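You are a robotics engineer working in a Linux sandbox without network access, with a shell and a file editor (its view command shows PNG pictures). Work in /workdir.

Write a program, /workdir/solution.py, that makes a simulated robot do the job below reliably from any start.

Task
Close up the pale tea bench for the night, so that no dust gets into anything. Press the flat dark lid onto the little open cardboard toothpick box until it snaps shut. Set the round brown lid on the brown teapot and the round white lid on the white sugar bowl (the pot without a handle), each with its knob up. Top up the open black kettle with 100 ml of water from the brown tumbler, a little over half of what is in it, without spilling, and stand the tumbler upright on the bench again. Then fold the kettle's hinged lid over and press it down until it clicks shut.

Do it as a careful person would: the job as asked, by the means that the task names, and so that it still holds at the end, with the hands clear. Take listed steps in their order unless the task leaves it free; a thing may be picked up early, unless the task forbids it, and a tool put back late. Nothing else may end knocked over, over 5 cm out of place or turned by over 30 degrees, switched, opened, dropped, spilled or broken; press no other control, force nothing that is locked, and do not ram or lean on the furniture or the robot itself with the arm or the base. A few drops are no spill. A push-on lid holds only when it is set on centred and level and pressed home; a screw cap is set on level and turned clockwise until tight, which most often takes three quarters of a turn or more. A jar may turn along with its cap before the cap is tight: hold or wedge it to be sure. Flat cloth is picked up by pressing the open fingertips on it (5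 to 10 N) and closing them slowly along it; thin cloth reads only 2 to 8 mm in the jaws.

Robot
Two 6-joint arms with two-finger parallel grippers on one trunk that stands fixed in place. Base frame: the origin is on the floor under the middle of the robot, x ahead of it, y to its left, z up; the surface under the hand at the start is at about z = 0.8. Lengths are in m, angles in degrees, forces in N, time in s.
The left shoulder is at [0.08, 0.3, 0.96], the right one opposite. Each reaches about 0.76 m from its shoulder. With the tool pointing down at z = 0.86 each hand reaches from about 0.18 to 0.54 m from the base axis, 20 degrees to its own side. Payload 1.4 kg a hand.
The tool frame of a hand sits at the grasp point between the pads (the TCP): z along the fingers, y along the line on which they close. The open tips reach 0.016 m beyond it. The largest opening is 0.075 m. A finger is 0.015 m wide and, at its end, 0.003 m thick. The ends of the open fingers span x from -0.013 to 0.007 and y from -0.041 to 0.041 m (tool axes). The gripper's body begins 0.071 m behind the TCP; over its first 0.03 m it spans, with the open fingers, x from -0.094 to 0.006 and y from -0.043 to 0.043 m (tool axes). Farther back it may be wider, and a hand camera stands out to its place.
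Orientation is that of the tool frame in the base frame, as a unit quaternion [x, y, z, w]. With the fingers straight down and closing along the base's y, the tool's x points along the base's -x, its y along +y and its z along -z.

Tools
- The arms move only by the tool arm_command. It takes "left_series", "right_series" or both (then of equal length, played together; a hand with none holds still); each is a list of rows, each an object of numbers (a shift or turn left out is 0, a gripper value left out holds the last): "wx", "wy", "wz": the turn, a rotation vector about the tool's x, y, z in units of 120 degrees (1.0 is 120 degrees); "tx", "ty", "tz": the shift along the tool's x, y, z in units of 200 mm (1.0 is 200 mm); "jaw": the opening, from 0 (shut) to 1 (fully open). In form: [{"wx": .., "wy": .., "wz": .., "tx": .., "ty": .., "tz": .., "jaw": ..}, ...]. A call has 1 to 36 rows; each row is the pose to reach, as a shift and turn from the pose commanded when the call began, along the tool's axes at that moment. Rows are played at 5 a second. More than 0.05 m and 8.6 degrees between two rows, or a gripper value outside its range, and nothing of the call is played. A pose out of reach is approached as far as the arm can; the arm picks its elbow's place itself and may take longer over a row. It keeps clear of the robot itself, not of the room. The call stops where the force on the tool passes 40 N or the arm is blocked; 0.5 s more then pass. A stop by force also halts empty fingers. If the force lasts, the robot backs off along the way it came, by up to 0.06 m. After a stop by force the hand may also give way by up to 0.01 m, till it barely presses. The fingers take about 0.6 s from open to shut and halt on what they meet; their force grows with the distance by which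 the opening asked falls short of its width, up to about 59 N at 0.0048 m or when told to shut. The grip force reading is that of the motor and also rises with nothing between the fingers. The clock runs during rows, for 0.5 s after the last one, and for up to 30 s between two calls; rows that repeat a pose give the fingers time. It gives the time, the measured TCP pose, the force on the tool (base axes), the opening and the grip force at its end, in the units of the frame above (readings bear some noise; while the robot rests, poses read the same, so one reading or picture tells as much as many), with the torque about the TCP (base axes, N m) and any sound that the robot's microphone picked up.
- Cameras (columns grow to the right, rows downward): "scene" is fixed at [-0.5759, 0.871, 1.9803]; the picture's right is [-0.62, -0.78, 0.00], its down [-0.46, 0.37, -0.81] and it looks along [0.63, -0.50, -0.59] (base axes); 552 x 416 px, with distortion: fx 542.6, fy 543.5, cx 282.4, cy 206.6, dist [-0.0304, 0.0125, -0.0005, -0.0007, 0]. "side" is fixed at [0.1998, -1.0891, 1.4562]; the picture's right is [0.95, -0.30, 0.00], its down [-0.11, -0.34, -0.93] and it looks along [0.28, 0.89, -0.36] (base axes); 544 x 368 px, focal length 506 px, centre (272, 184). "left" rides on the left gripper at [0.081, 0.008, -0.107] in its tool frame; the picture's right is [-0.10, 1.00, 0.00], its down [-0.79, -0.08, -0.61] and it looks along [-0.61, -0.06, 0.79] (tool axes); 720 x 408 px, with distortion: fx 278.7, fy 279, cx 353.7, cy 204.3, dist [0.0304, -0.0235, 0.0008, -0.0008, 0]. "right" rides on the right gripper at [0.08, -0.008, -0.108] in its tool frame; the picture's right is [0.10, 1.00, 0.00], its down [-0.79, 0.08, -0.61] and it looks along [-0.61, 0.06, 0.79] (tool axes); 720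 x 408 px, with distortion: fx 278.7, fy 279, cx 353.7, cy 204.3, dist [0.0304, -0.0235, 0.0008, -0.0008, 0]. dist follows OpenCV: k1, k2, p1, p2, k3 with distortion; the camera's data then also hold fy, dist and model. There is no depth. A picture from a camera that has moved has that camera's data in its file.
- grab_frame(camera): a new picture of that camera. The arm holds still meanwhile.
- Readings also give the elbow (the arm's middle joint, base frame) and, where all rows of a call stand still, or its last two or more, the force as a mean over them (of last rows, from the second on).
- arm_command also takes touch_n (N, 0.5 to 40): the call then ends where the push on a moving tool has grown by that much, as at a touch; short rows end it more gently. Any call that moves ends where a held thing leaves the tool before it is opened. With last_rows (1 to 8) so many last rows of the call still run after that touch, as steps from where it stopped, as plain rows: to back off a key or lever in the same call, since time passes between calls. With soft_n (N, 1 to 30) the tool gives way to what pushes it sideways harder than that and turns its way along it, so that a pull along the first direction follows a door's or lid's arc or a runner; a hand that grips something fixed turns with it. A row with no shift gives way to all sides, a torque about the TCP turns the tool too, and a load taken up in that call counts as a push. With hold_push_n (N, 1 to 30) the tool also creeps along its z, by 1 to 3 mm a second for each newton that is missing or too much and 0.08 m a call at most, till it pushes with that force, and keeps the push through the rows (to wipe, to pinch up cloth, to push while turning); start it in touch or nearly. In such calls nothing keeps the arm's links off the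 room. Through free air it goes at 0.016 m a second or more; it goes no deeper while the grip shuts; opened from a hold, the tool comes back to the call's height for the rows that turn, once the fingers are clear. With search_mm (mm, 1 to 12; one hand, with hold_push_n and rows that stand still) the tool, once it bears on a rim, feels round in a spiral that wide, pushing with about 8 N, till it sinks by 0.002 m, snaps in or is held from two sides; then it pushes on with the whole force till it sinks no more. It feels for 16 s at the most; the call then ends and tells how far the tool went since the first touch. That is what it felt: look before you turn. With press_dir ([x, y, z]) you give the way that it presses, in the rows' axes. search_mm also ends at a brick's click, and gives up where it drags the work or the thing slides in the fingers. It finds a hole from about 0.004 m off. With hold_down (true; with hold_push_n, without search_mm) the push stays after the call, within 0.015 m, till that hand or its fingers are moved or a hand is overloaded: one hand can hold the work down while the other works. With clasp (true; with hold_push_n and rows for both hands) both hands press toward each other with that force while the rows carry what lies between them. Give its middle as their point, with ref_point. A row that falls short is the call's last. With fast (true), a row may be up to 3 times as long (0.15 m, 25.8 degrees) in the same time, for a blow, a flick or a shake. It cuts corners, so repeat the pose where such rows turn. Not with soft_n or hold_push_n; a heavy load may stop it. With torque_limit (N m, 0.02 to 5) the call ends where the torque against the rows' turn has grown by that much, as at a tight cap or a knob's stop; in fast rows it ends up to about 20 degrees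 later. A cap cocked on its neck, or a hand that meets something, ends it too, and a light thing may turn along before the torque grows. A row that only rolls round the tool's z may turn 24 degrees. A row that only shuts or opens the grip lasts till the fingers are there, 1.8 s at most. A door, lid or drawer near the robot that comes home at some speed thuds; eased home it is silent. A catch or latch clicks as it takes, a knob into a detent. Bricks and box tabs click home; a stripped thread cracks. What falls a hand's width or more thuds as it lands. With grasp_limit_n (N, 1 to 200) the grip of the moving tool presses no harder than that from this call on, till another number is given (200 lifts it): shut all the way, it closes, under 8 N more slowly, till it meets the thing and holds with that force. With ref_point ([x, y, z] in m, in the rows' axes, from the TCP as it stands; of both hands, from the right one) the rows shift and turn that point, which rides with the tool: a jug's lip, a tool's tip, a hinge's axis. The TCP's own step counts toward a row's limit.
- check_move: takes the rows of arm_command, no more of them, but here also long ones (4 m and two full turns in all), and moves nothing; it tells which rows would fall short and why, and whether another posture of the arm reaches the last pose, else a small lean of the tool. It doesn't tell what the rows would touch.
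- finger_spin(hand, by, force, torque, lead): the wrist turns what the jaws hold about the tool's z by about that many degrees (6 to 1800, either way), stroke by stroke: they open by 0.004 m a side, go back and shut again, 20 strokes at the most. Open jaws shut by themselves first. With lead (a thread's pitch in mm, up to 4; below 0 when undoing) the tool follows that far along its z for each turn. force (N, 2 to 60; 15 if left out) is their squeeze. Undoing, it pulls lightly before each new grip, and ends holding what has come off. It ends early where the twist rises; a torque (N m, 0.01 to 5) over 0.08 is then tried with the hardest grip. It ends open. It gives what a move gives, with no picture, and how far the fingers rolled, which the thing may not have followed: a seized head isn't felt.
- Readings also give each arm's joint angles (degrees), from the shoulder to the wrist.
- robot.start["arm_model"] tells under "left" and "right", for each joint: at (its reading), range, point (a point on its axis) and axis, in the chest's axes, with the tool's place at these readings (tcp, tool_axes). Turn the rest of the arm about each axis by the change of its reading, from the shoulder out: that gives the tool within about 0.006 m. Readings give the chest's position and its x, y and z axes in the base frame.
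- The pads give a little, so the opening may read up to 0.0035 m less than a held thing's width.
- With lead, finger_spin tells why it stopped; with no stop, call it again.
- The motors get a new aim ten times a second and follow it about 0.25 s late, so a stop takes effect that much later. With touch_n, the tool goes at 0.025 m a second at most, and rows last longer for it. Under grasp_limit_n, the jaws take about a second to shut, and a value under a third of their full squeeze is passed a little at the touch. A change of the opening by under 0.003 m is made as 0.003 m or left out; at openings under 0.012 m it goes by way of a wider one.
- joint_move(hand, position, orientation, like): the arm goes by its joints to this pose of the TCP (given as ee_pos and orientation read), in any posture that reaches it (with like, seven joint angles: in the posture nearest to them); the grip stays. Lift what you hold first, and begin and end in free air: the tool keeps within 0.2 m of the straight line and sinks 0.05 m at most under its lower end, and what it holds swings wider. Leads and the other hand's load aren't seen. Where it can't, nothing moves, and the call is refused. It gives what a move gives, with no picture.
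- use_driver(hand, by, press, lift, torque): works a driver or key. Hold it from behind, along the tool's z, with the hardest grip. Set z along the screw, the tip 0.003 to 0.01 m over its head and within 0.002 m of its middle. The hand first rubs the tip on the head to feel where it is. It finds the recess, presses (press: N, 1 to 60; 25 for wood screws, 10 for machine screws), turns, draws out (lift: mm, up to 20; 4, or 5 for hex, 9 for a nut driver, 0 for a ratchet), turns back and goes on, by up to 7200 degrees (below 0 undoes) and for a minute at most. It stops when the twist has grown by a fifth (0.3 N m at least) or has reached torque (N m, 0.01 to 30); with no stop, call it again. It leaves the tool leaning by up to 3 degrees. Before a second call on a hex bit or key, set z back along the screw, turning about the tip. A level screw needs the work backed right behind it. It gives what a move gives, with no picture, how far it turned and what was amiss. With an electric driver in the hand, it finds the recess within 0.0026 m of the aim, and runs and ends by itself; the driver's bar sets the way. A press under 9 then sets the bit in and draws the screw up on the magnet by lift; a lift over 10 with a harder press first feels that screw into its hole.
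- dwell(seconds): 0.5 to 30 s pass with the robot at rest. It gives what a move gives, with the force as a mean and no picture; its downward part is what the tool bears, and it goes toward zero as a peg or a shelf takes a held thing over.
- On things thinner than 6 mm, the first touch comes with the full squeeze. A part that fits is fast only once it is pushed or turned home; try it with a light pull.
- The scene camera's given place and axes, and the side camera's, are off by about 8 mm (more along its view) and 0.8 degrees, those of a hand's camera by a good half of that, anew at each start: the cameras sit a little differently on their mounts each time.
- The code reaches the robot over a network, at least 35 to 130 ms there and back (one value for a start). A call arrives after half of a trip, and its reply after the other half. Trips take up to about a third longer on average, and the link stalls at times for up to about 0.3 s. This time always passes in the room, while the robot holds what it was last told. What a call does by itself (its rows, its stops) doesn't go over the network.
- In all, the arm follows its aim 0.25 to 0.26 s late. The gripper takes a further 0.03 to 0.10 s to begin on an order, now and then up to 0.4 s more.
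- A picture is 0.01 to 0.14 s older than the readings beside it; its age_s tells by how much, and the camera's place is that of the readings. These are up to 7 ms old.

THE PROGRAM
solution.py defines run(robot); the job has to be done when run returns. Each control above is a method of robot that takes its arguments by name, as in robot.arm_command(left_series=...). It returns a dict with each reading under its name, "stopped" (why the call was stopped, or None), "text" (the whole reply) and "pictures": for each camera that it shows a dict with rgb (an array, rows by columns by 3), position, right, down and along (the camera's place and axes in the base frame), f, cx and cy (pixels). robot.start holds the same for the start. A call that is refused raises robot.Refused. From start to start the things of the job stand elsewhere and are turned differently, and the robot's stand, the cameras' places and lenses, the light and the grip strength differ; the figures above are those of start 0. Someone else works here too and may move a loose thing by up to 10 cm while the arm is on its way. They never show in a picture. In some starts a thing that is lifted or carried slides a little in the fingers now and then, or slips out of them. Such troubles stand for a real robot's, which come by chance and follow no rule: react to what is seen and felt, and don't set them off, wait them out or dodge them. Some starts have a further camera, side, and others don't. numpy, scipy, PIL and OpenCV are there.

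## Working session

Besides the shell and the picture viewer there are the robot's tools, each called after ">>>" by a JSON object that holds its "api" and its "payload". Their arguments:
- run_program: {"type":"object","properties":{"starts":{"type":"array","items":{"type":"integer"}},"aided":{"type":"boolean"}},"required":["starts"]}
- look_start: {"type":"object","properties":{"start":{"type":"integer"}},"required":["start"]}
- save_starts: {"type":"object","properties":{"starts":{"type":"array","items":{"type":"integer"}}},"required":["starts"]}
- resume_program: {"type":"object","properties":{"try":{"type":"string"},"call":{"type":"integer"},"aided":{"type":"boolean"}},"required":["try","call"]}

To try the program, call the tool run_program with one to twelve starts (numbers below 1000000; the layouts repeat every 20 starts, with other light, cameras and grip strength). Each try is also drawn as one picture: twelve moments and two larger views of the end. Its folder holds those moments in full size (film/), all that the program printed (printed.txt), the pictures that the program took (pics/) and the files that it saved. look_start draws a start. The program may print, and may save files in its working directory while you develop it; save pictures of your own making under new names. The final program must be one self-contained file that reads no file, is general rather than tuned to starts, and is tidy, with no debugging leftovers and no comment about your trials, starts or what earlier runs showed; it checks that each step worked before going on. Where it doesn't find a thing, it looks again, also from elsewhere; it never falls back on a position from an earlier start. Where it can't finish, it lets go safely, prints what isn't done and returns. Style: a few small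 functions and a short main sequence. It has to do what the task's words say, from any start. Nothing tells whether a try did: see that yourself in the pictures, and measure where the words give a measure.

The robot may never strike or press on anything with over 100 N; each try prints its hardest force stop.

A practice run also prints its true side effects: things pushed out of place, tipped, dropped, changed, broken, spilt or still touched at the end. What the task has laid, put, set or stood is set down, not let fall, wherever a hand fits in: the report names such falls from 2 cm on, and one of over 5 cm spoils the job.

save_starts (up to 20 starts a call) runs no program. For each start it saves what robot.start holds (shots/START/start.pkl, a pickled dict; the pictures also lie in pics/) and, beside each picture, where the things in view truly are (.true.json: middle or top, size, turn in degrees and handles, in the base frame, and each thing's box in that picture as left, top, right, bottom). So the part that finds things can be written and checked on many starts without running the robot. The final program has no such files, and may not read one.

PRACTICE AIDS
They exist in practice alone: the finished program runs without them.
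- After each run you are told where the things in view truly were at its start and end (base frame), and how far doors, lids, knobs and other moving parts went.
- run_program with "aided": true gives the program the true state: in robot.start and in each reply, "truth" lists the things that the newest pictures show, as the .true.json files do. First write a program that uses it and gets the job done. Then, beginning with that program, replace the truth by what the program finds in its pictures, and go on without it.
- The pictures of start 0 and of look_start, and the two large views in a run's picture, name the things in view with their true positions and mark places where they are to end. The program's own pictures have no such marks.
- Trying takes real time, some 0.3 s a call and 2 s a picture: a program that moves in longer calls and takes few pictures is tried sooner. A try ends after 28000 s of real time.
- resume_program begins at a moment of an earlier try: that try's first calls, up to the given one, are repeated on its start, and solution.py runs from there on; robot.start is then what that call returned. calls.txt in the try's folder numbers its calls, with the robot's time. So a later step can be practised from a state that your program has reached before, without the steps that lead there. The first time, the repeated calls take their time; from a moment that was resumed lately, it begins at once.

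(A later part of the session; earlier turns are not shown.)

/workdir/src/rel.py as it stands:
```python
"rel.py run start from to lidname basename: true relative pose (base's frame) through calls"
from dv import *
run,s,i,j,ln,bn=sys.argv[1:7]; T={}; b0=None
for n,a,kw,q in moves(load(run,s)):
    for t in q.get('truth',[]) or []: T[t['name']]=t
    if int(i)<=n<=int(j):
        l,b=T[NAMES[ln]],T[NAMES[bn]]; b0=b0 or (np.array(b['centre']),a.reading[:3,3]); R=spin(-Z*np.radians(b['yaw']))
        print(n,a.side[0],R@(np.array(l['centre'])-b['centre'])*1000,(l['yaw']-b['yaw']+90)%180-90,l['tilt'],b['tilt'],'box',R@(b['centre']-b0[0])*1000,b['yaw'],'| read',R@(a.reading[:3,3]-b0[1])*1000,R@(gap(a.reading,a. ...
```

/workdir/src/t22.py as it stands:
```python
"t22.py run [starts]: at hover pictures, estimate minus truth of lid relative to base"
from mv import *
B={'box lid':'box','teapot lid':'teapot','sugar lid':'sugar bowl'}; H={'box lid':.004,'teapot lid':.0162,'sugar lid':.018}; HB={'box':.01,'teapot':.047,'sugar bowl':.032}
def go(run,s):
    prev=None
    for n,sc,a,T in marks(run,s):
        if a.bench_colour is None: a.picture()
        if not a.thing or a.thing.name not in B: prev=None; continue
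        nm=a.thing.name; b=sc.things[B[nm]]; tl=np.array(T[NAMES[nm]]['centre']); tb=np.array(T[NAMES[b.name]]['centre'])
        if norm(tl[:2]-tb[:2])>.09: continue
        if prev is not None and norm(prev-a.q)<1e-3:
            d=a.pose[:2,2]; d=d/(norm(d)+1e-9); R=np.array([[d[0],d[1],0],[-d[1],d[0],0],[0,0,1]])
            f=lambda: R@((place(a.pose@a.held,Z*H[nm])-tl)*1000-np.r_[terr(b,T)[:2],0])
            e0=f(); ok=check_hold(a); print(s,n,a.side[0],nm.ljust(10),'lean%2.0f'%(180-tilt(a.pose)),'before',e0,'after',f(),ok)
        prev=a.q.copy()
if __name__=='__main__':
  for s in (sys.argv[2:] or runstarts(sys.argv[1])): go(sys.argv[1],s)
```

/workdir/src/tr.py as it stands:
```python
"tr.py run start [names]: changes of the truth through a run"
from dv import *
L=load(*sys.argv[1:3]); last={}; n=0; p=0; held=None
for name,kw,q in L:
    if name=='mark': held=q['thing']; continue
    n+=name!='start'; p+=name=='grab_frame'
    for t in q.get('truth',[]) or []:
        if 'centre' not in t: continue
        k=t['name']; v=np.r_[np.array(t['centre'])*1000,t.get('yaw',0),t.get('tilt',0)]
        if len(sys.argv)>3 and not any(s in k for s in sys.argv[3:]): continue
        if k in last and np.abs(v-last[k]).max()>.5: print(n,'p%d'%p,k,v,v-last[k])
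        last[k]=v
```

View /workdir/view/a.png

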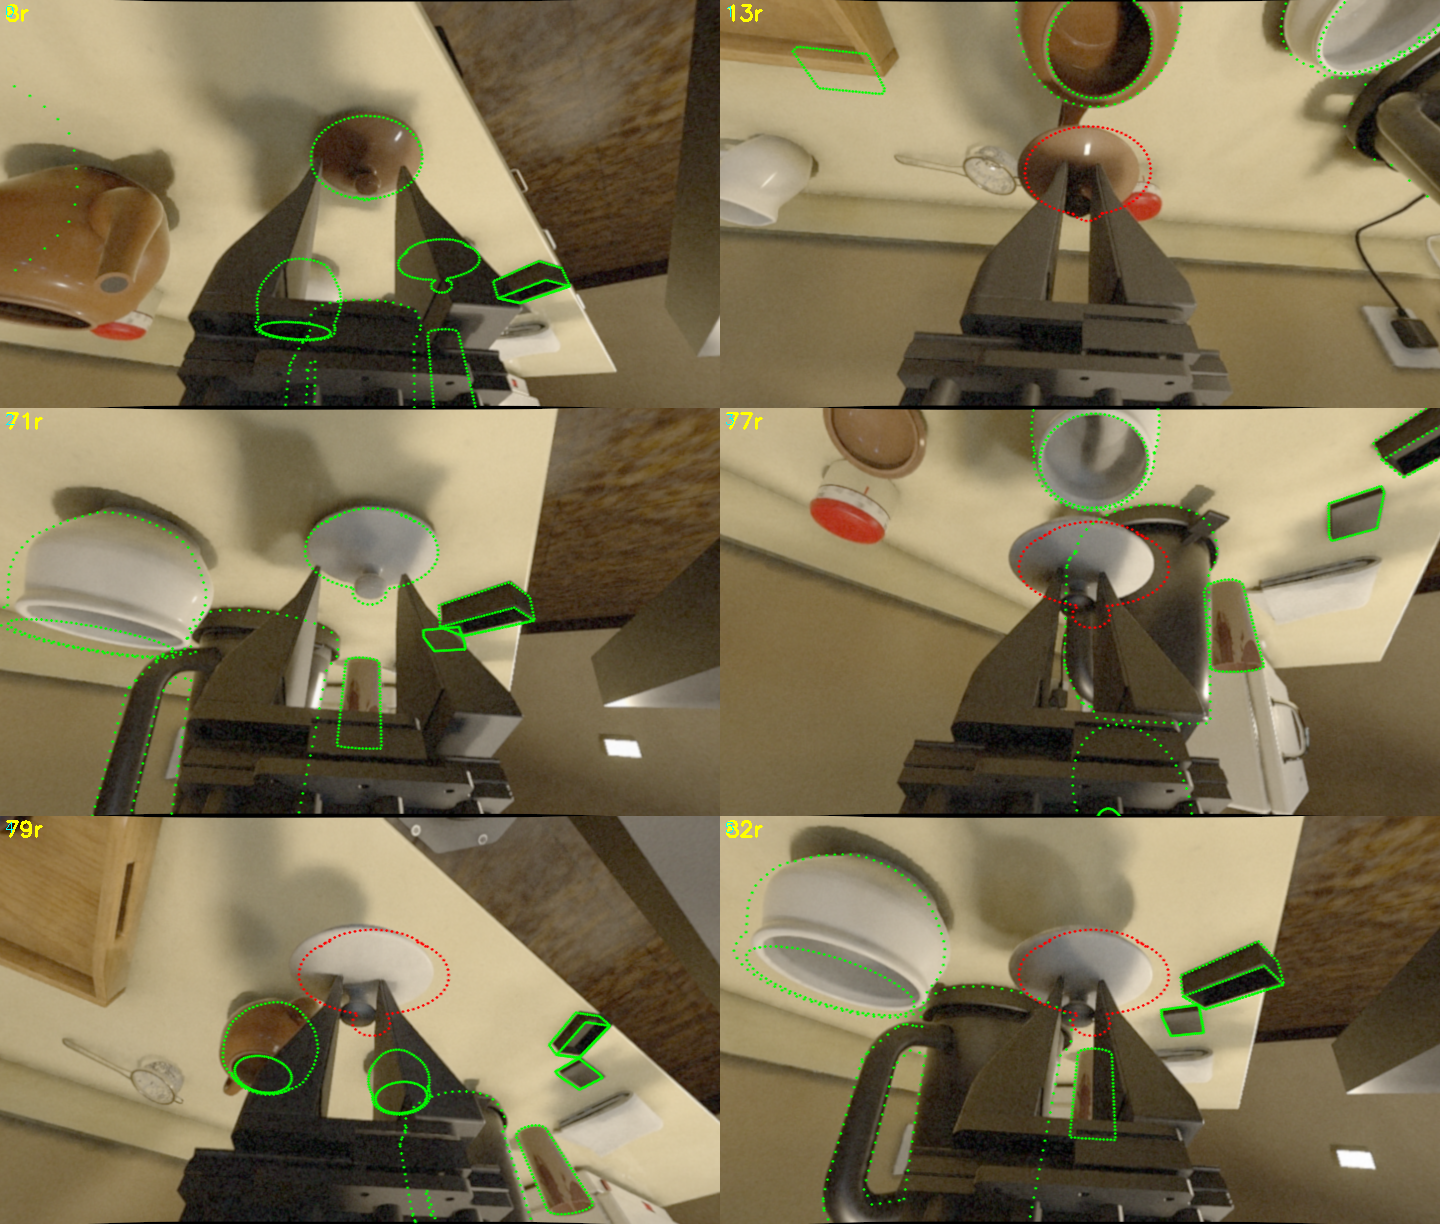

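```bash
cd /workdir/src; python3 mv.py 31 12 1 2 3 4 5 6; cat t30.py
```

```text
"full replay of the estimator through logged runs: t30.py run[:start] ..."
from t22 import *
import lib,re,os
from multiprocessing import Pool
def go(arg):
    run,s=arg; L=load(run,s); r=Fake(L[0][2]); sc=Scene(); arms={x:Arm(r,sc,x) for x in('left','right')}; T={t['name']:t for t in r.start.get('truth',[])}
    job={}; f=folder(run,s)[0]+'/notes.txt'
    for l in open(f) if os.path.exists(f) else []:
        m=re.match(r'\d+ t\d+ p(\d+) (confirm (.*) (?:True|False)|check_hold|measure_water|lid_seen)',l)
        if m: job[int(m[1])]=m[3] or m[2]
    p=0; out=[]; E=[]; first={}; shut={}; done=set(); hov=set(); frames=0
    for i,(name,kw,q) in enumerate(L[1:]):
        for t in q.get('truth',[]) or []: T[t['name']]=t
        if name=='grab_frame': r.frame=q; frames+=1
        elif name=='mark':
            p=frames; a=arms[q['side']]
            for k,(st,su,lo,np_) in q['flags'].items():
                t=sc.things[k]
                if np_>len(t.parts): l,h={'box':('box lid',.013),'teapot':('teapot lid',.087),'sugar bowl':('sugar lid',.058)}[k]; cover(t,sc.things[l],h); sc.things[l].stands=sc.things[l].loose=False
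            if q['thing']=='tumbler' or job.get(p) in('measure_water','lid_seen'): break
            if q['thing'] and a.thing is None:
                a.thing=sc.things[q['thing']]; a.held=inv(shut[a.side])@a.thing.pose; a.thing.stands=a.thing.loose=False
            if not q['thing'] and a.thing:
                if q['flags'][a.thing.name][2]: a.thing.loose=True; a.thing.sure=False
                a.thing=None
            j=job.get(p)
            if j=='check_hold':
                ok=check_hold(a); nm=a.thing.name; b=sc.things[B[nm]]; tl=np.array(T[NAMES[nm]]['centre'])
                if job.get(p-1)==b.name and (nm,p//4) not in hov and sum(h[0]==nm for h in hov)<2:
                    hov.add((nm,p//4)); d=a.pose[:2,2]; d=d/(norm(d)+1e-9); R=np.array([[d[0],d[1],0],[-d[1],d[0],0],[0,0,1]])
                    E.append((nm,R@((place(a.pose@a.held,Z*H[nm])-tl)*1000-np.r_[terr(b,T)[:2],0]),terr(b,T)[2]))
            else:
                seen=sc.look(a,sc.things.get(j))
                if j and not seen: out.append('MISS p%d %s'%(p,j))
                for k,t in sc.things.items():
                    if t.sure: first.setdefault(k,p)
                if p==6: out.append('err6 %.0f'%np.nanmax([norm(terr(t,T)[:2]) for t in sc.standing()]))
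            if p>40: break
        elif 'left_ee_pos' in q:
            for a in arms.values():
                a.read(q)
                if kw.get(a.side+'_series',[{}])[0].get('jaw')==0 and a.thing is None: shut[a.side]=a.pose
    return '%s:%s '%arg+''.join(str(min(9,first.get(k,0))) for k in SHAPES)+' '+' '.join(out[:5])+' '+' '.join(nm[0]+str(e) for nm,e,y in E),E
if __name__=='__main__':
    args=[(a.split(':')[0],s) for a in sys.argv[1:] for s in (a.split(':')[1:] or runstarts(a))]
    res=Pool(2).map(go,args)
    if not os.environ.get('Q'): print('\n'.join(r[0] for r in res))
    for nm in B:
        e=np.array([[*e,y] for r in res for n,e,y in r[1] if n==nm])
        if len(e): print(nm,len(e),'mean',e.mean(0),'sd',e.std(0))
```

View /workdir/view/a.png

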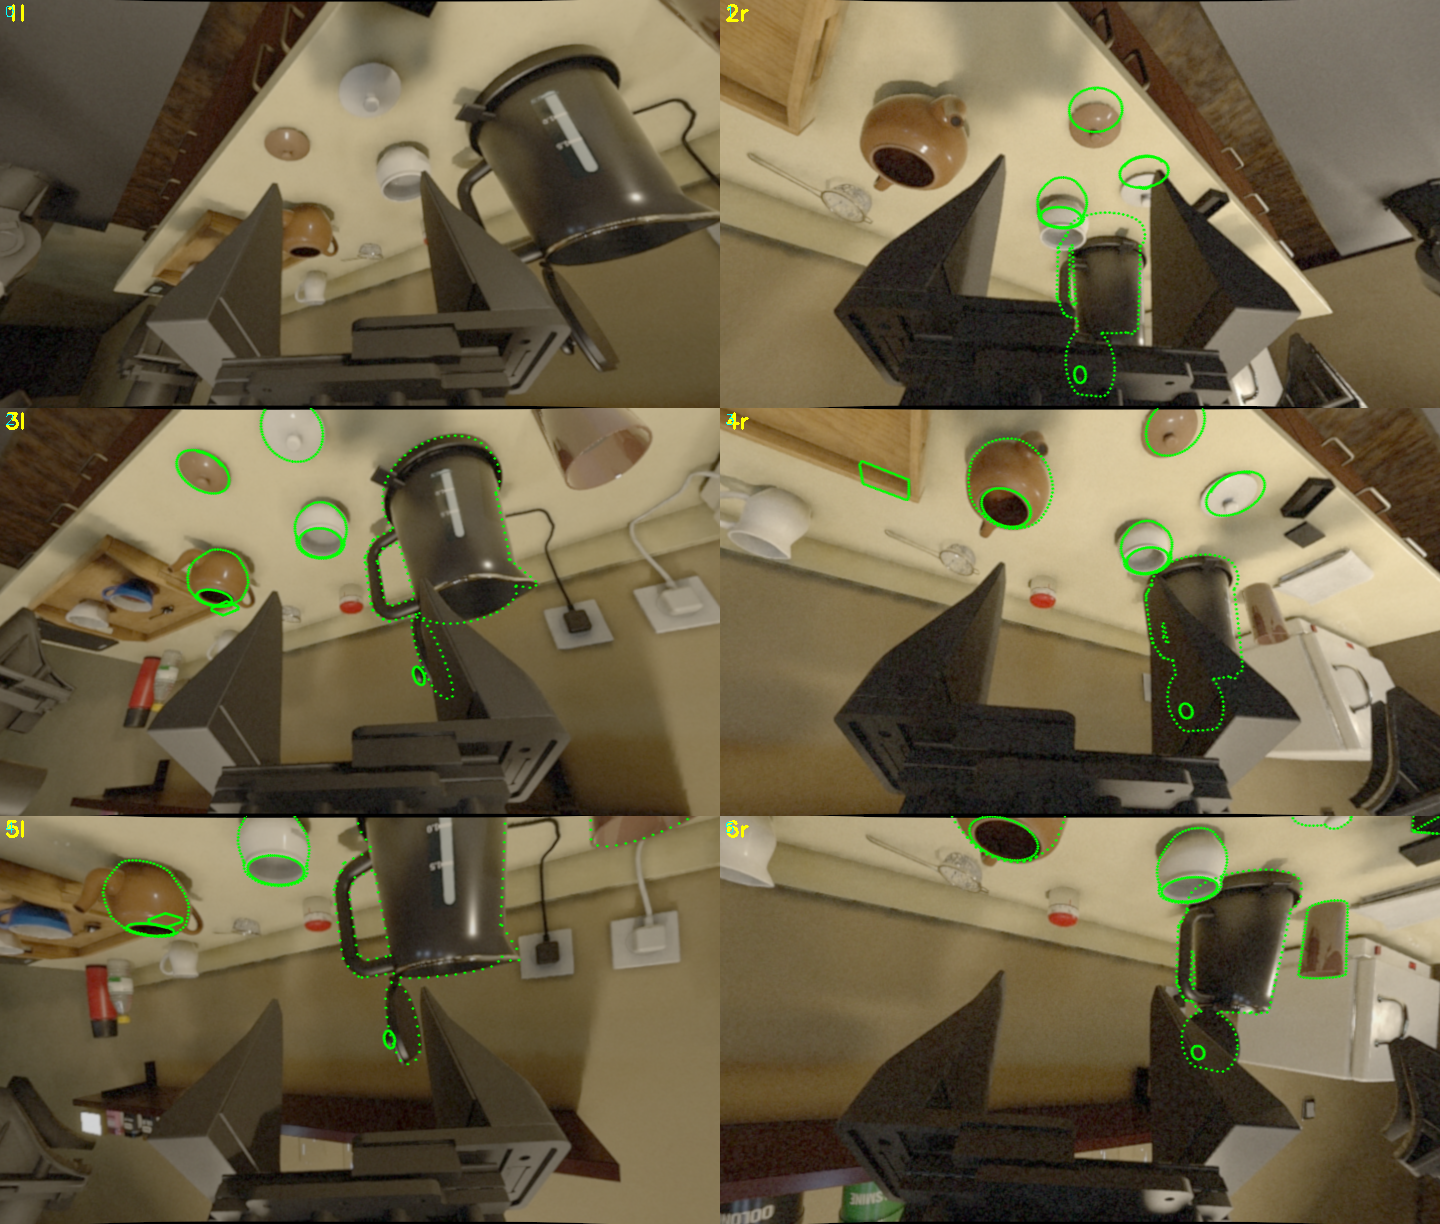

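```bash
cd /workdir/src; python3 rel.py 31 11 33 92 "box lid" box | cut -c1-190; python3 mv.py 31 11 9 10 11 12 13 15
```

```text
34 l [ 56.6 109.   -6. ] 56.0 0 0 box [0. 0. 0.] 34.0 | read [0. 0. 0.] [ 0.5  3.5 -5.4] [-0.8 -0.6  1.3] []
35 l [ 57.7 110.6  -5. ] 56.0 1 0 box [0. 0. 0.] 34.0 | read [ 1.5  0.7 -1. ] [-1.1  2.9 -4.4] [ 0.5 -1.1  2.6] []
36 l [ 57.7 110.6  -5. ] 56.0 1 0 box [0. 0. 0.] 34.0 | read [ 1.6  0.5 -0.9] [ 0.7  0.  -0.1] [-1.   1.6  0.5] []
37 l [ 57.7 110.6  25. ] 56.0 1 0 box [0. 0. 0.] 34.0 | read [ 2.1  0.5 29.2] [ 1.  -1.9  6.3] [ 0.2 -0.4 -2.2] []
38 l [-3.3 -1.4 90. ] 0.0 2 0 box [0. 0. 0.] 34.0 | read [ -54.3 -112.5   95.5] [-1.8 -1.4 -1.8] [ 2.1 -0.7  0.2] []
43 l [-26.7 -18.2  42. ] 0.0 7 0 box [0. 0. 0.] 34.0 | read [ -77.9 -129.4   47.5] [-1.   0.2 -5.6] [0.1 1.  1.6] []
44 l [-20.9 -14.9  31. ] -1.0 7 0 box [0. 0. 0.] 34.0 | read [ -70.3 -125.7   36.7] [ 1.6  1.4 -3.7] [-0.5  2.  -0.1] []
45 l [-13.1 -10.5  26. ] -1.0 8 0 box [0. 0. 0.] 34.0 | read [ -62.4 -121.1   32. ] [ 0.4 -0.7  5.6] [ 0.5 -5.5 -0.1] []
46 l [-8.3 -5.2 22. ] -1.0 8 0 box [0. 0. 0.] 34.0 | read [ -58.3 -116.6   28.2] [ 0.9 -1.5  5.3] [ 0.4 -5.5  0.4] []
47 l [-2.  -4.7 20. ] -1.0 7 0 box [0. 0. 0.] 34.0 | read [ -52.1 -115.5   25.5] [-0.   1.7 -4.3] [-0.6 -1.5  1.4] []
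48 l [ 2.  -2.5 18. ] 0.0 7 0 box [0. 0. 0.] 33.0 | read [ -46.1 -114.2   23.4] [ 0.2  3.5 -6.4] [-0.5  0.3  1.3] []
49 l [ 2.5 -1.6 15. ] 1.0 4 0 box [1.1 1.7 0. ] 33.0 | read [ -43.3 -110.2   19. ] [1.4 4.8 0.2] [-0.4 -5.2  1. ] []
50 l [ 4.4 -0.5 15. ] 1.0 13 0 box [1.3 3.9 0. ] 33.0 | read [ -41.8 -106.    15.2] [ 2.3  9.5 -7. ] [ 0.9 -4.7  2.2] []
51 l [ 4.4 -0.5 15. ] 1.0 13 0 box [1.3 3.9 0. ] 33.0 | read [ -41.7 -106.    15.2] [ 2.2  9.4 -7. ] [ 0.5 -3.9  2.3] []
52 l [ 4.4 -0.5 14. ] 1.0 13 0 box [1.3 3.9 0. ] 33.0 | read [ -41.3 -105.3   14.1] [ -0.6  22.3 -24.5] [ 0.  -0.4  7.8] []
53 l [ 3.6  0.  14. ] 1.0 14 0 box [2.2 3.4 0. ] 33.0 | read [ -41.3 -105.1   13.6] [ -2.6  30.4 -33.1] [-1.3  1.8 10.9] []
54 l [ 3.6  0.  14. ] 1.0 14 0 box [2.2 3.4 0. ] 33.0 | read [ -41.6 -104.8   13. ] [ -4.6  38.6 -41.2] [ 0.   1.9 14.2] []
55 l [ 3.6 -0.  14. ] 0.0 14 0 box [2.2 3.3 0. ] 34.0 | read [ -43.2 -103.9   12.4] [ -6.2  47.4 -49.1] [-0.7  3.5 16.4] []
56 l [ 3.  -0.8 13. ] 0.0 15 0 box [2.2 3.3 0. ] 34.0 | read [ -44.2 -104.    11.8] [ -7.2  56.7 -56.6] [ 1.4  0.9 20.1] []
57 l [ 3.9 -1.4 13. ] 0.0 15 0 box [2.2 3.3 0. ] 34.0 | read [ -43.8 -103.4   10.9] [ -9.6  65.7 -63.5] [-1.   3.6 22.5] []
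58 l [ 4.4 -0.6 13. ] 1.0 15 0 box [1.7 2.5 0. ] 34.0 | read [ -44.9 -101.6    7.6] [-10.5  73.8 -67.5] [-0.8  2.6 24.3] []
59 l [ 4.4 -0.7 12. ] 0.0 16 0 box [1.7 2.5 0. ] 35.0 | read [-47.3 -99.1   4.2] [-10.3  82.3 -71.1] [ 1.3  0.6 26.7] []
60 l [ 4.4 -0.7 13. ] 0.0 16 0 box [1.7 2.5 0. ] 35.0 | read [ -47.  -106.3   12.6] [-0.3  7.2 -8.4] [-1.2  3.4  2.2] []
61 l [ 2.2 -0.3 13. ] -1.0 11 14 box [ 5.2 11.  11. ] 35.0 | read [-45.9 -97.4  25.1] [ 0.1 -3.3  7.6] [-0.2 -1.2 -1.4] []
64 l [ 4.  -1.1 12. ] 4.0 13 11 box [3.  5.2 5. ] 30.0 | read [ -37.3 -109.    17.4] [-3.9  1.3 -6.7] [-0.7  2.5  2.1] []
65 l [ 4.3 -2.5 12. ] 4.0 13 1 box [1.4 8.4 0. ] 30.0 | read [ -38.5 -106.9   12.4] [ -4.8   9.3 -12.1] [-0.5  2.6  1.4] []
66 l [ 5.7 -2.1 11. ] 4.0 13 0 box [0.9 7.6 0. ] 30.0 | read [ -38.3 -106.7   11.1] [ -7.4  16.8 -20.1] [-1.5  4.9  7.7] []
67 l [ 5.2 -3.  11. ] 4.0 13 0 box [0.9 7.6 0. ] 30.0 | read [ -38.1 -106.4   11. ] [-10.3  24.4 -29.1] [ 0.4 -0.3  8.9] []
68 l [ 5.2 -3.  10. ] 4.0 13 0 box [0.9 7.6 0. ] 30.0 | read [ -38.1 -106.     9.9] [-13.2  32.2 -36.7] [-0.1  3.1 11.5] []
69 l [ 5.2 -3.  10. ] 4.0 13 0 box [0.9 7.6 0. ] 30.0 | read [ -38.  -106.     9.2] [-16.1  40.8 -44.5] [ 0.6  2.8 14.9] []
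70 l [ 5.7 -2.1 10. ] 4.0 13 0 box [0.4 6.7 0. ] 30.0 | read [ -37.9 -105.7    8.8] [-19.1  49.3 -52.2] [ 0.   1.6 17. ] []
71 l [ 5.7 -2.1 10. ] 4.0 13 0 box [0.4 6.7 0. ] 30.0 | read [ -37.9 -105.7    8.4] [-22.1  58.4 -59.6] [ 0.6  2.6 20.4] []
72 l [ 5.7 -2.2 10. ] 3.0 12 0 box [0.5 6.7 0. ] 31.0 | read [ -39.7 -104.1    6.8] [-24.1  67.3 -65.4] [-0.5  4.6 22.6] []
73 l [ 6.  -3.6  9. ] 3.0 11 0 box [0.5 6.7 0. ] 31.0 | read [ -41.  -101.4    1.6] [-25.9  74.3 -67.2] [ 1.6  2.1 25.2] []
74 l [ 6.5 -2.7 10. ] 3.0 8 0 box [1.  1.7 0. ] 31.0 | read [ -38.2 -112.6    5.2] [0. 0. 0.] [ 0.7 -1.   2.6] []
75 l [ 7.  -1.9 10. ] 3.0 8 0 box [1.  1.7 0. ] 31.0 | read [ -38.1 -112.5    5.3] [-0.2 -0.1 -0.1] [ 0.7 -0.5  1.5] []
76 l [ 5.3 -1.1 11. ] 0.0 6 5 box [-0.8 11.4 16. ] 34.0 | read [-46.7 -99.7  24.3] [  3.4 -12.8  16.8] [ 1.1  1.4 -2.8] []
77 l [ 2. -1. 19.] 0.0 4 21 box [119.  18.  27.] 90.0 | read [ 0.2  2.1 42.8] [-3.7 -6.   6.4] [-2.3 -1.8 -1. ] []
80 l [ 3.   0.1 17. ] 1.0 13 23 box [120.3  21.2  13. ] 88.0 | read [ 1.7  3.4 25.7] [-7.2 -7.7  5. ] [-2.4 -3.1  0. ] []
81 l [ 4.  1. 11.] -1.0 13 15 box [119.  16.   8.] 90.0 | read [ 0.7  3.5 14.1] [-6.8 -5.4 -1.6] [ 0.6 -1.1  2.5] []
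82 l [ 5.   0.1 10. ] 0.0 13 10 box [117.7  18.1   5. ] 89.0 | read [ 1.9  2.5 10.2] [-7.9 -4.2 -4.6] [0.5 3.2 2.6] []
83 l [ 7.  -0.8 11. ] 1.0 14 1 box [117.5  17.1   0. ] 88.0 | read [ 1.8 -1.1  5.7] [-8.1  0.1 -7.7] [2.  2.  3.3] []
84 l [ 6.  -0.8 10. ] 2.0 13 2 box [117.4  19.1   1. ] 88.0 | read [1.2 0.9 5.9] [-9.  -0.7  0.8] [ 1.3 -0.6 -0.9] []
85 l [ 6.  -0.8 10. ] 0.0 12 3 box [116.3  23.1   1. ] 88.0 | read [0.4 4.4 5.9] [-5.5  1.4 -1.6] [-2.4 -4.8 -0.6] []
86 l [ 6.  -0.9 10. ] 0.0 12 3 box [116.6  22.    1. ] 89.0 | read [0.9 5.6 6.1] [-6.2 -2.4 -2.2] [3.5 2.1 1.9] []
87 l [ 7.  -0.8 10. ] 1.0 12 1 box [116.3  22.1   0. ] 88.0 | read [1.  3.7 5. ] [-6.7 -2.9 -3.8] [0.3 1.9 3.7] []
88 l [ 7.1 -1.8 10. ] 1.0 12 0 box [116.3  22.1   0. ] 88.0 | read [1.8 2.8 4.6] [ -6.4   1.6 -11.3] [-0.7  1.5  7.6] []
89 l [ 6.1 -1.8 10. ] 1.0 12 0 box [116.3  22.1   0. ] 88.0 | read [2.  2.3 4.1] [ -6.5   2.7 -15.8] [ 1.2  3.5 11.7] []
90 l [ 7.  -1.9 10. ] 0.0 12 0 box [116.7  20.    0. ] 89.0 | read [2.9 2.6 4.7] [-0.8 -0.3 -0.6] [ 0.  -1.  -0.1] []
91 l [ 7.  -1.9 10. ] 1.0 5 3 box [114.6  22.    2. ] 89.0 | read [6.2 6.5 3.7] [-4.1 -4.3  0.4] [-0.7  0.1 -0.4] []
92 l [ 8.1 -1.6 10. ] 1.0 8 0 box [117.5  31.2   0. ] 87.0 | read [ 3.9 57.5 64.3] [-6.4 -8.5  6.8] [ 3.6  1.9 -3.1] []
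```

View /workdir/view/a.png

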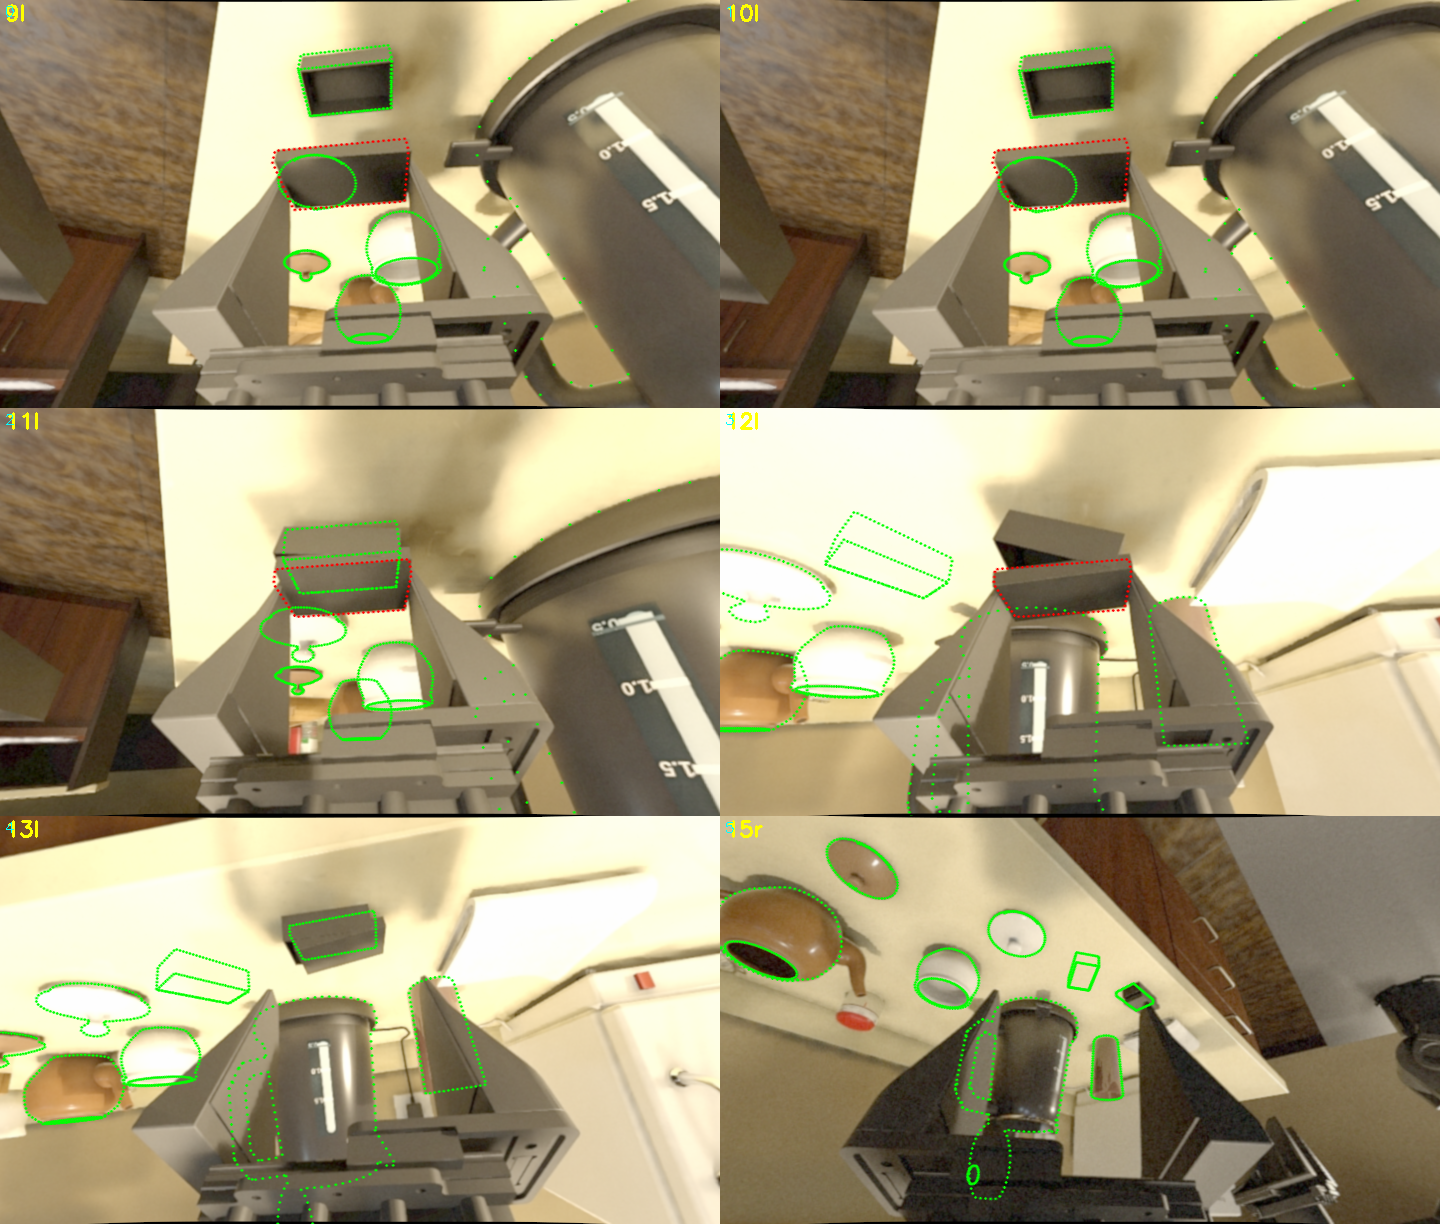

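```bash
cd /workdir/src; python3 tr.py 31 8 tumbler | tail -42 | cut -c1-120; python3 mv.py 31 8 16 17 50 51 52 53; grep -h "hook_on\|press" ../runs/031_start{7,9,10,14}/notes.txt; grep -h "lower\|check_hold" ../runs/031_start{7,9,10,14}/notes.txt | cut -c1-90
```

```text
293 p44 smoked tumbler [481. 331. 874.  86.   0.] [ 0.  0. -5.  0. -1.]
294 p44 smoked tumbler [483. 331. 869.  86.   1.] [ 2.  0. -5.  0.  1.]
295 p44 smoked tumbler [482. 332. 866.  86.   1.] [-1.  1. -3.  0.  0.]
296 p44 smoked tumbler [484. 331. 866.  86.   2.] [ 2. -1.  0.  0.  1.]
301 p44 smoked tumbler [486. 332. 865.  86.   0.] [ 2.  1. -1.  0. -2.]
317 p48 smoked tumbler [487. 331. 865.  86.   0.] [ 1. -1.  0.  0.  0.]
318 p48 smoked tumbler [490. 332. 873.  86.   1.] [3. 1. 8. 0. 1.]
319 p48 smoked tumbler [485. 332. 893.  86.   1.] [-5.  0. 20.  0.  0.]
320 p49 smoked tumbler [485. 332. 892.  86.   1.] [ 0.  0. -1.  0.  0.]
321 p49 smoked tumbler [485. 332. 893.  86.   1.] [0. 0. 1. 0. 0.]
322 p49 smoked tumbler [ 478.  330. 1041.   84.    4.] [ -7.  -2. 148.  -2.   3.]
323 p49 smoked tumbler [ 574.  275. 1027.    5.   36.] [ 96. -55. -14. -79.  32.]
324 p49 smoked tumbler [ 594.  263. 1031.  -10.   43.] [ 20. -12.   4. -15.   7.]
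327 p50 smoked tumbler [ 591.  260. 1032.  -13.   50.] [-3. -3.  1. -3.  7.]
328 p50 smoked tumbler [ 587.  251. 1040.  -15.   56.] [-4. -9.  8. -2.  6.]
329 p50 smoked tumbler [ 587.  249. 1044.  -18.   63.] [ 0. -2.  4. -3.  7.]
332 p51 smoked tumbler [ 585.  250. 1046.  -20.   67.] [-2.  1.  2. -2.  4.]
333 p51 smoked tumbler [ 587.  249. 1048.  -22.   70.] [ 2. -1.  2. -2.  3.]
334 p51 smoked tumbler [ 587.  249. 1049.  -24.   72.] [ 0.  0.  1. -2.  2.]
337 p52 smoked tumbler [ 586.  250. 1051.  -24.   74.] [-1.  1.  2.  0.  2.]
338 p52 smoked tumbler [ 587.  250. 1052.  -25.   75.] [ 1.  0.  1. -1.  1.]
339 p52 smoked tumbler [ 587.  248. 1051.  -25.   75.] [ 0. -2. -1.  0.  0.]
340 p52 smoked tumbler [ 586.  249. 1051.  -25.   76.] [-1.  1.  0.  0.  1.]
341 p52 smoked tumbler [ 586.  247. 1054.  -26.   76.] [ 0. -2.  3. -1.  0.]
342 p52 smoked tumbler [ 586.  249. 1054.  -25.   76.] [0. 2. 0. 1. 0.]
343 p52 smoked tumbler [ 587.  250. 1048.  -25.   76.] [ 1.  1. -6.  0.  0.]
344 p52 smoked tumbler [ 596.  261. 1039.  -10.   44.] [  9.  11.  -9.  15. -32.]
345 p52 smoked tumbler [ 499.  327. 1044.   72.    6.] [-97.  66.   5.  82. -38.]
346 p52 smoked tumbler [ 484.  331. 1049.   85.    6.] [-15.   4.   5.  13.   0.]
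347 p52 smoked tumbler [499. 334. 884.  84.   2.] [  15.    3. -165.   -1.   -4.]
348 p53 smoked tumbler [499. 334. 883.  84.   2.] [ 0.  0. -1.  0.  0.]
350 p53 smoked tumbler [494. 335. 868.  84.   2.] [ -5.   1. -15.   0.   0.]
351 p53 smoked tumbler [498. 334. 866.  84.   1.] [ 4. -1. -2.  0. -1.]
352 p53 smoked tumbler [502. 336. 866.  85.   1.] [4. 2. 0. 1. 0.]
354 p53 smoked tumbler [501. 335. 865.  85.   1.] [-1. -1. -1.  0.  0.]
355 p53 smoked tumbler [496. 335. 865.  84.   0.] [-5.  0.  0. -1. -1.]
357 p53 smoked tumbler [496. 335. 865.  85.   1.] [0. 0. 0. 1. 1.]
358 p53 smoked tumbler [497. 336. 865.  85.   1.] [1. 1. 0. 0. 0.]
359 p53 smoked tumbler [498. 336. 865.  85.   1.] [1. 0. 0. 0. 0.]
360 p53 smoked tumbler [497. 336. 865.  85.   1.] [-1.  0.  0.  0.  0.]
361 p53 smoked tumbler [496. 335. 865.  84.   0.] [-1. -1.  0. -1. -1.]
363 p53 smoked tumbler [497. 335. 865.  84.   0.] [1. 0. 0. 0. 0.]
56 t85 p11 hook_on 2.1 [ 2.7 -3.4 -0.2]
60 t89 p11 press True heard: snap
227 t368 p36 press True heard: snapheard: click
53 t84 p11 hook_on 1.2 [ 3.  -1.4  0.8]
57 t89 p11 press True heard: snap
266 t446 p39 press True heard: snapheard: click
63 t100 p13 hook_on 1.9 [-4.5  4.1  0.1]
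66 t104 p13 press True heard: snap
224 t370 p33 press True heard: snapheard: click
57 t90 p13 hook_on 0.9 [-5.3  3.5  1.2]
61 t94 p13 press True heard: snap
205 t352 p33 press True heard: snapheard: click
48 t71 p11 check_hold True [-0.5 -0.7 -0.3  0.1 -0.2 -0.1]
87 t141 p15 check_hold True [ 0.5  0.9  0.3 -0.4 -0.   0.2]
96 t149 p15 lower -0.8 [ 1.  -0.2 -0.8  0.1 -0.6 -0.1] [0.  0.8 7.8]
121 t193 p19 check_hold False [0. 0. 0. 0. 0. 0.]
126 t199 p21 check_hold True [-0.5 -1.2  0.   0.1  0.1  0.1]
132 t206 p23 check_hold False [0. 0. 0. 0. 0. 0.]
141 t214 p23 lower -1.4 [ 1.6  1.1 -1.4  0.2 -0.4 -0. ] [1.5 0.9 5. ]
169 t268 p29 check_hold True [ 0.  -0.  -0.1  0.   0.  -0. ]
176 t275 p31 check_hold True [ 0.   0.1 -0.1 -0.   0.   0. ]
181 t279 p32 check_hold True [ 0.   0.1 -0.1 -0.   0.   0. ]
194 t303 p33 check_hold True [ 0.1 -0.1 -0.1  0.   0.  -0. ]
205 t313 p33 lower -1.2 [ 3.5 -0.5 -1.1 -0.2 -0.9  0.1] [-0.3  0.2  2.6]
45 t70 p11 check_hold True [-0.3 -0.9 -0.3  0.1  0.1  0. ]
77 t127 p15 check_hold True [ 0.1 -0.4  0.   0.2  0.  -0.2]
86 t136 p15 lower 0.7 [ 4.4 -1.3  0.8 -0.2 -1.1 -0.1] [4.7 0.8 7.1]
110 t180 p19 check_hold True [-0.6  1.3 -0.3 -0.3  0.3  0.1]
119 t189 p19 lower -0.4 [ 2.9  1.4 -0.3  0.3 -0.7  0.1] [-0.1  0.1  4.3]
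147 t245 p24 check_hold True [ 0.1  0.  -0.1  0.   0.  -0. ]
152 t251 p25 check_hold True [ 0.  -0.  -0.1  0.   0.  -0. ]
157 t256 p26 check_hold True [ 1.8  0.8 -4.3 -0.2  2.5  0.4]
170 t281 p27 check_hold True [-2.5  1.7  5.9 -0.4 -3.5  0.8]
181 t291 p27 lower 0.6 [ 4.3  0.5  0.8 -0.1 -1.3  0.4] [-3.6  0.8  2.9]
210 t345 p33 check_hold True [ 1.6  1.3 -4.3 -0.4  2.3  0.5]
215 t352 p34 check_hold True [ 0.   0.  -0.1 -0.   0.   0. ]
220 t357 p35 check_hold True [ 0.  -0.  -0.1  0.   0.  -0. ]
233 t381 p36 check_hold True [-2.4  1.8  5.2 -0.5 -3.2  0.8]
244 t392 p36 lower 0.1 [ 3.6 -0.7  0.2 -0.1 -0.8  0.1] [ 0.5 -0.1  5.1]
44 t72 p9 check_hold False [0. 0. 0. 0. 0. 0.]
49 t79 p11 check_hold True [-0.2  0.2 -0.  -0.   0.2 -0.1]
55 t86 p13 check_hold False [0. 0. 0. 0. 0. 0.]
87 t144 p17 check_hold True [ 0.1 -0.5  0.   0.2  0.1 -0.1]
99 t156 p17 lower 1.4 [ 1.3 -0.8  1.4 -0.1 -0.6 -0.1] [-3.9  0.3  3. ]
123 t198 p21 check_hold True [ 0.1  1.5 -0.2 -0.5  0.5  0.4]
135 t209 p21 lower 0.8 [ 2.1  1.   0.8  0.3 -0.6  0.1] [-0.7 -0.1  2.6]
167 t269 p26 check_hold True [ 0.   0.2 -0.  -0.   0.   0.1]
172 t275 p27 check_hold True [ 0.   0.1 -0.  -0.   0.   0. ]
177 t280 p28 check_hold True [ 0.   0.1 -0.  -0.   0.   0.1]
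191 t303 p30 check_hold True [ 0.   0.1 -0.  -0.   0.   0. ]
202 t313 p30 lower -0.5 [ 3.2  0.2 -0.4 -0.1 -0.8  0.1] [-0.1  0.7  1.9]
39 t65 p9 check_hold False [0. 0. 0. 0. 0. 0.]
44 t70 p11 check_hold True [-1.3 -1.  -0.6  0.2 -0.2 -0.2]
49 t75 p13 check_hold False [0. 0. 0. 0. 0. 0.]
82 t134 p17 check_hold True [-0.3  0.3 -0.1 -0.1 -0.3  0. ]
91 t144 p17 lower -0.3 [ 0.8 -0.4 -0.3 -0.1 -0.2 -0.1] [ 3.6 -0.1  6.1]
112 t186 p21 check_hold True [ 0.2 -0.3  0.   0.6  0.4 -0.4]
122 t197 p21 lower -1.0 [ 1.  -0.3 -1.  -0.3 -0.3  0.1] [0.4 1.2 6.1]
150 t253 p27 check_hold True [-0.  0.  0. -0. -0.  0.]
155 t259 p28 check_hold True [ 0.   0.  -0.1 -0.   0.   0. ]
160 t264 p29 check_hold True [ 0.   0.1 -0.  -0.   0.   0. ]
173 t289 p30 check_hold True [-0.  -0.2  0.   0.  -0.  -0.1]
184 t299 p30 lower -1.1 [ 4.  -0.7 -1.  -0.1 -0.9  0. ] [0.6 0.2 3.7]
```

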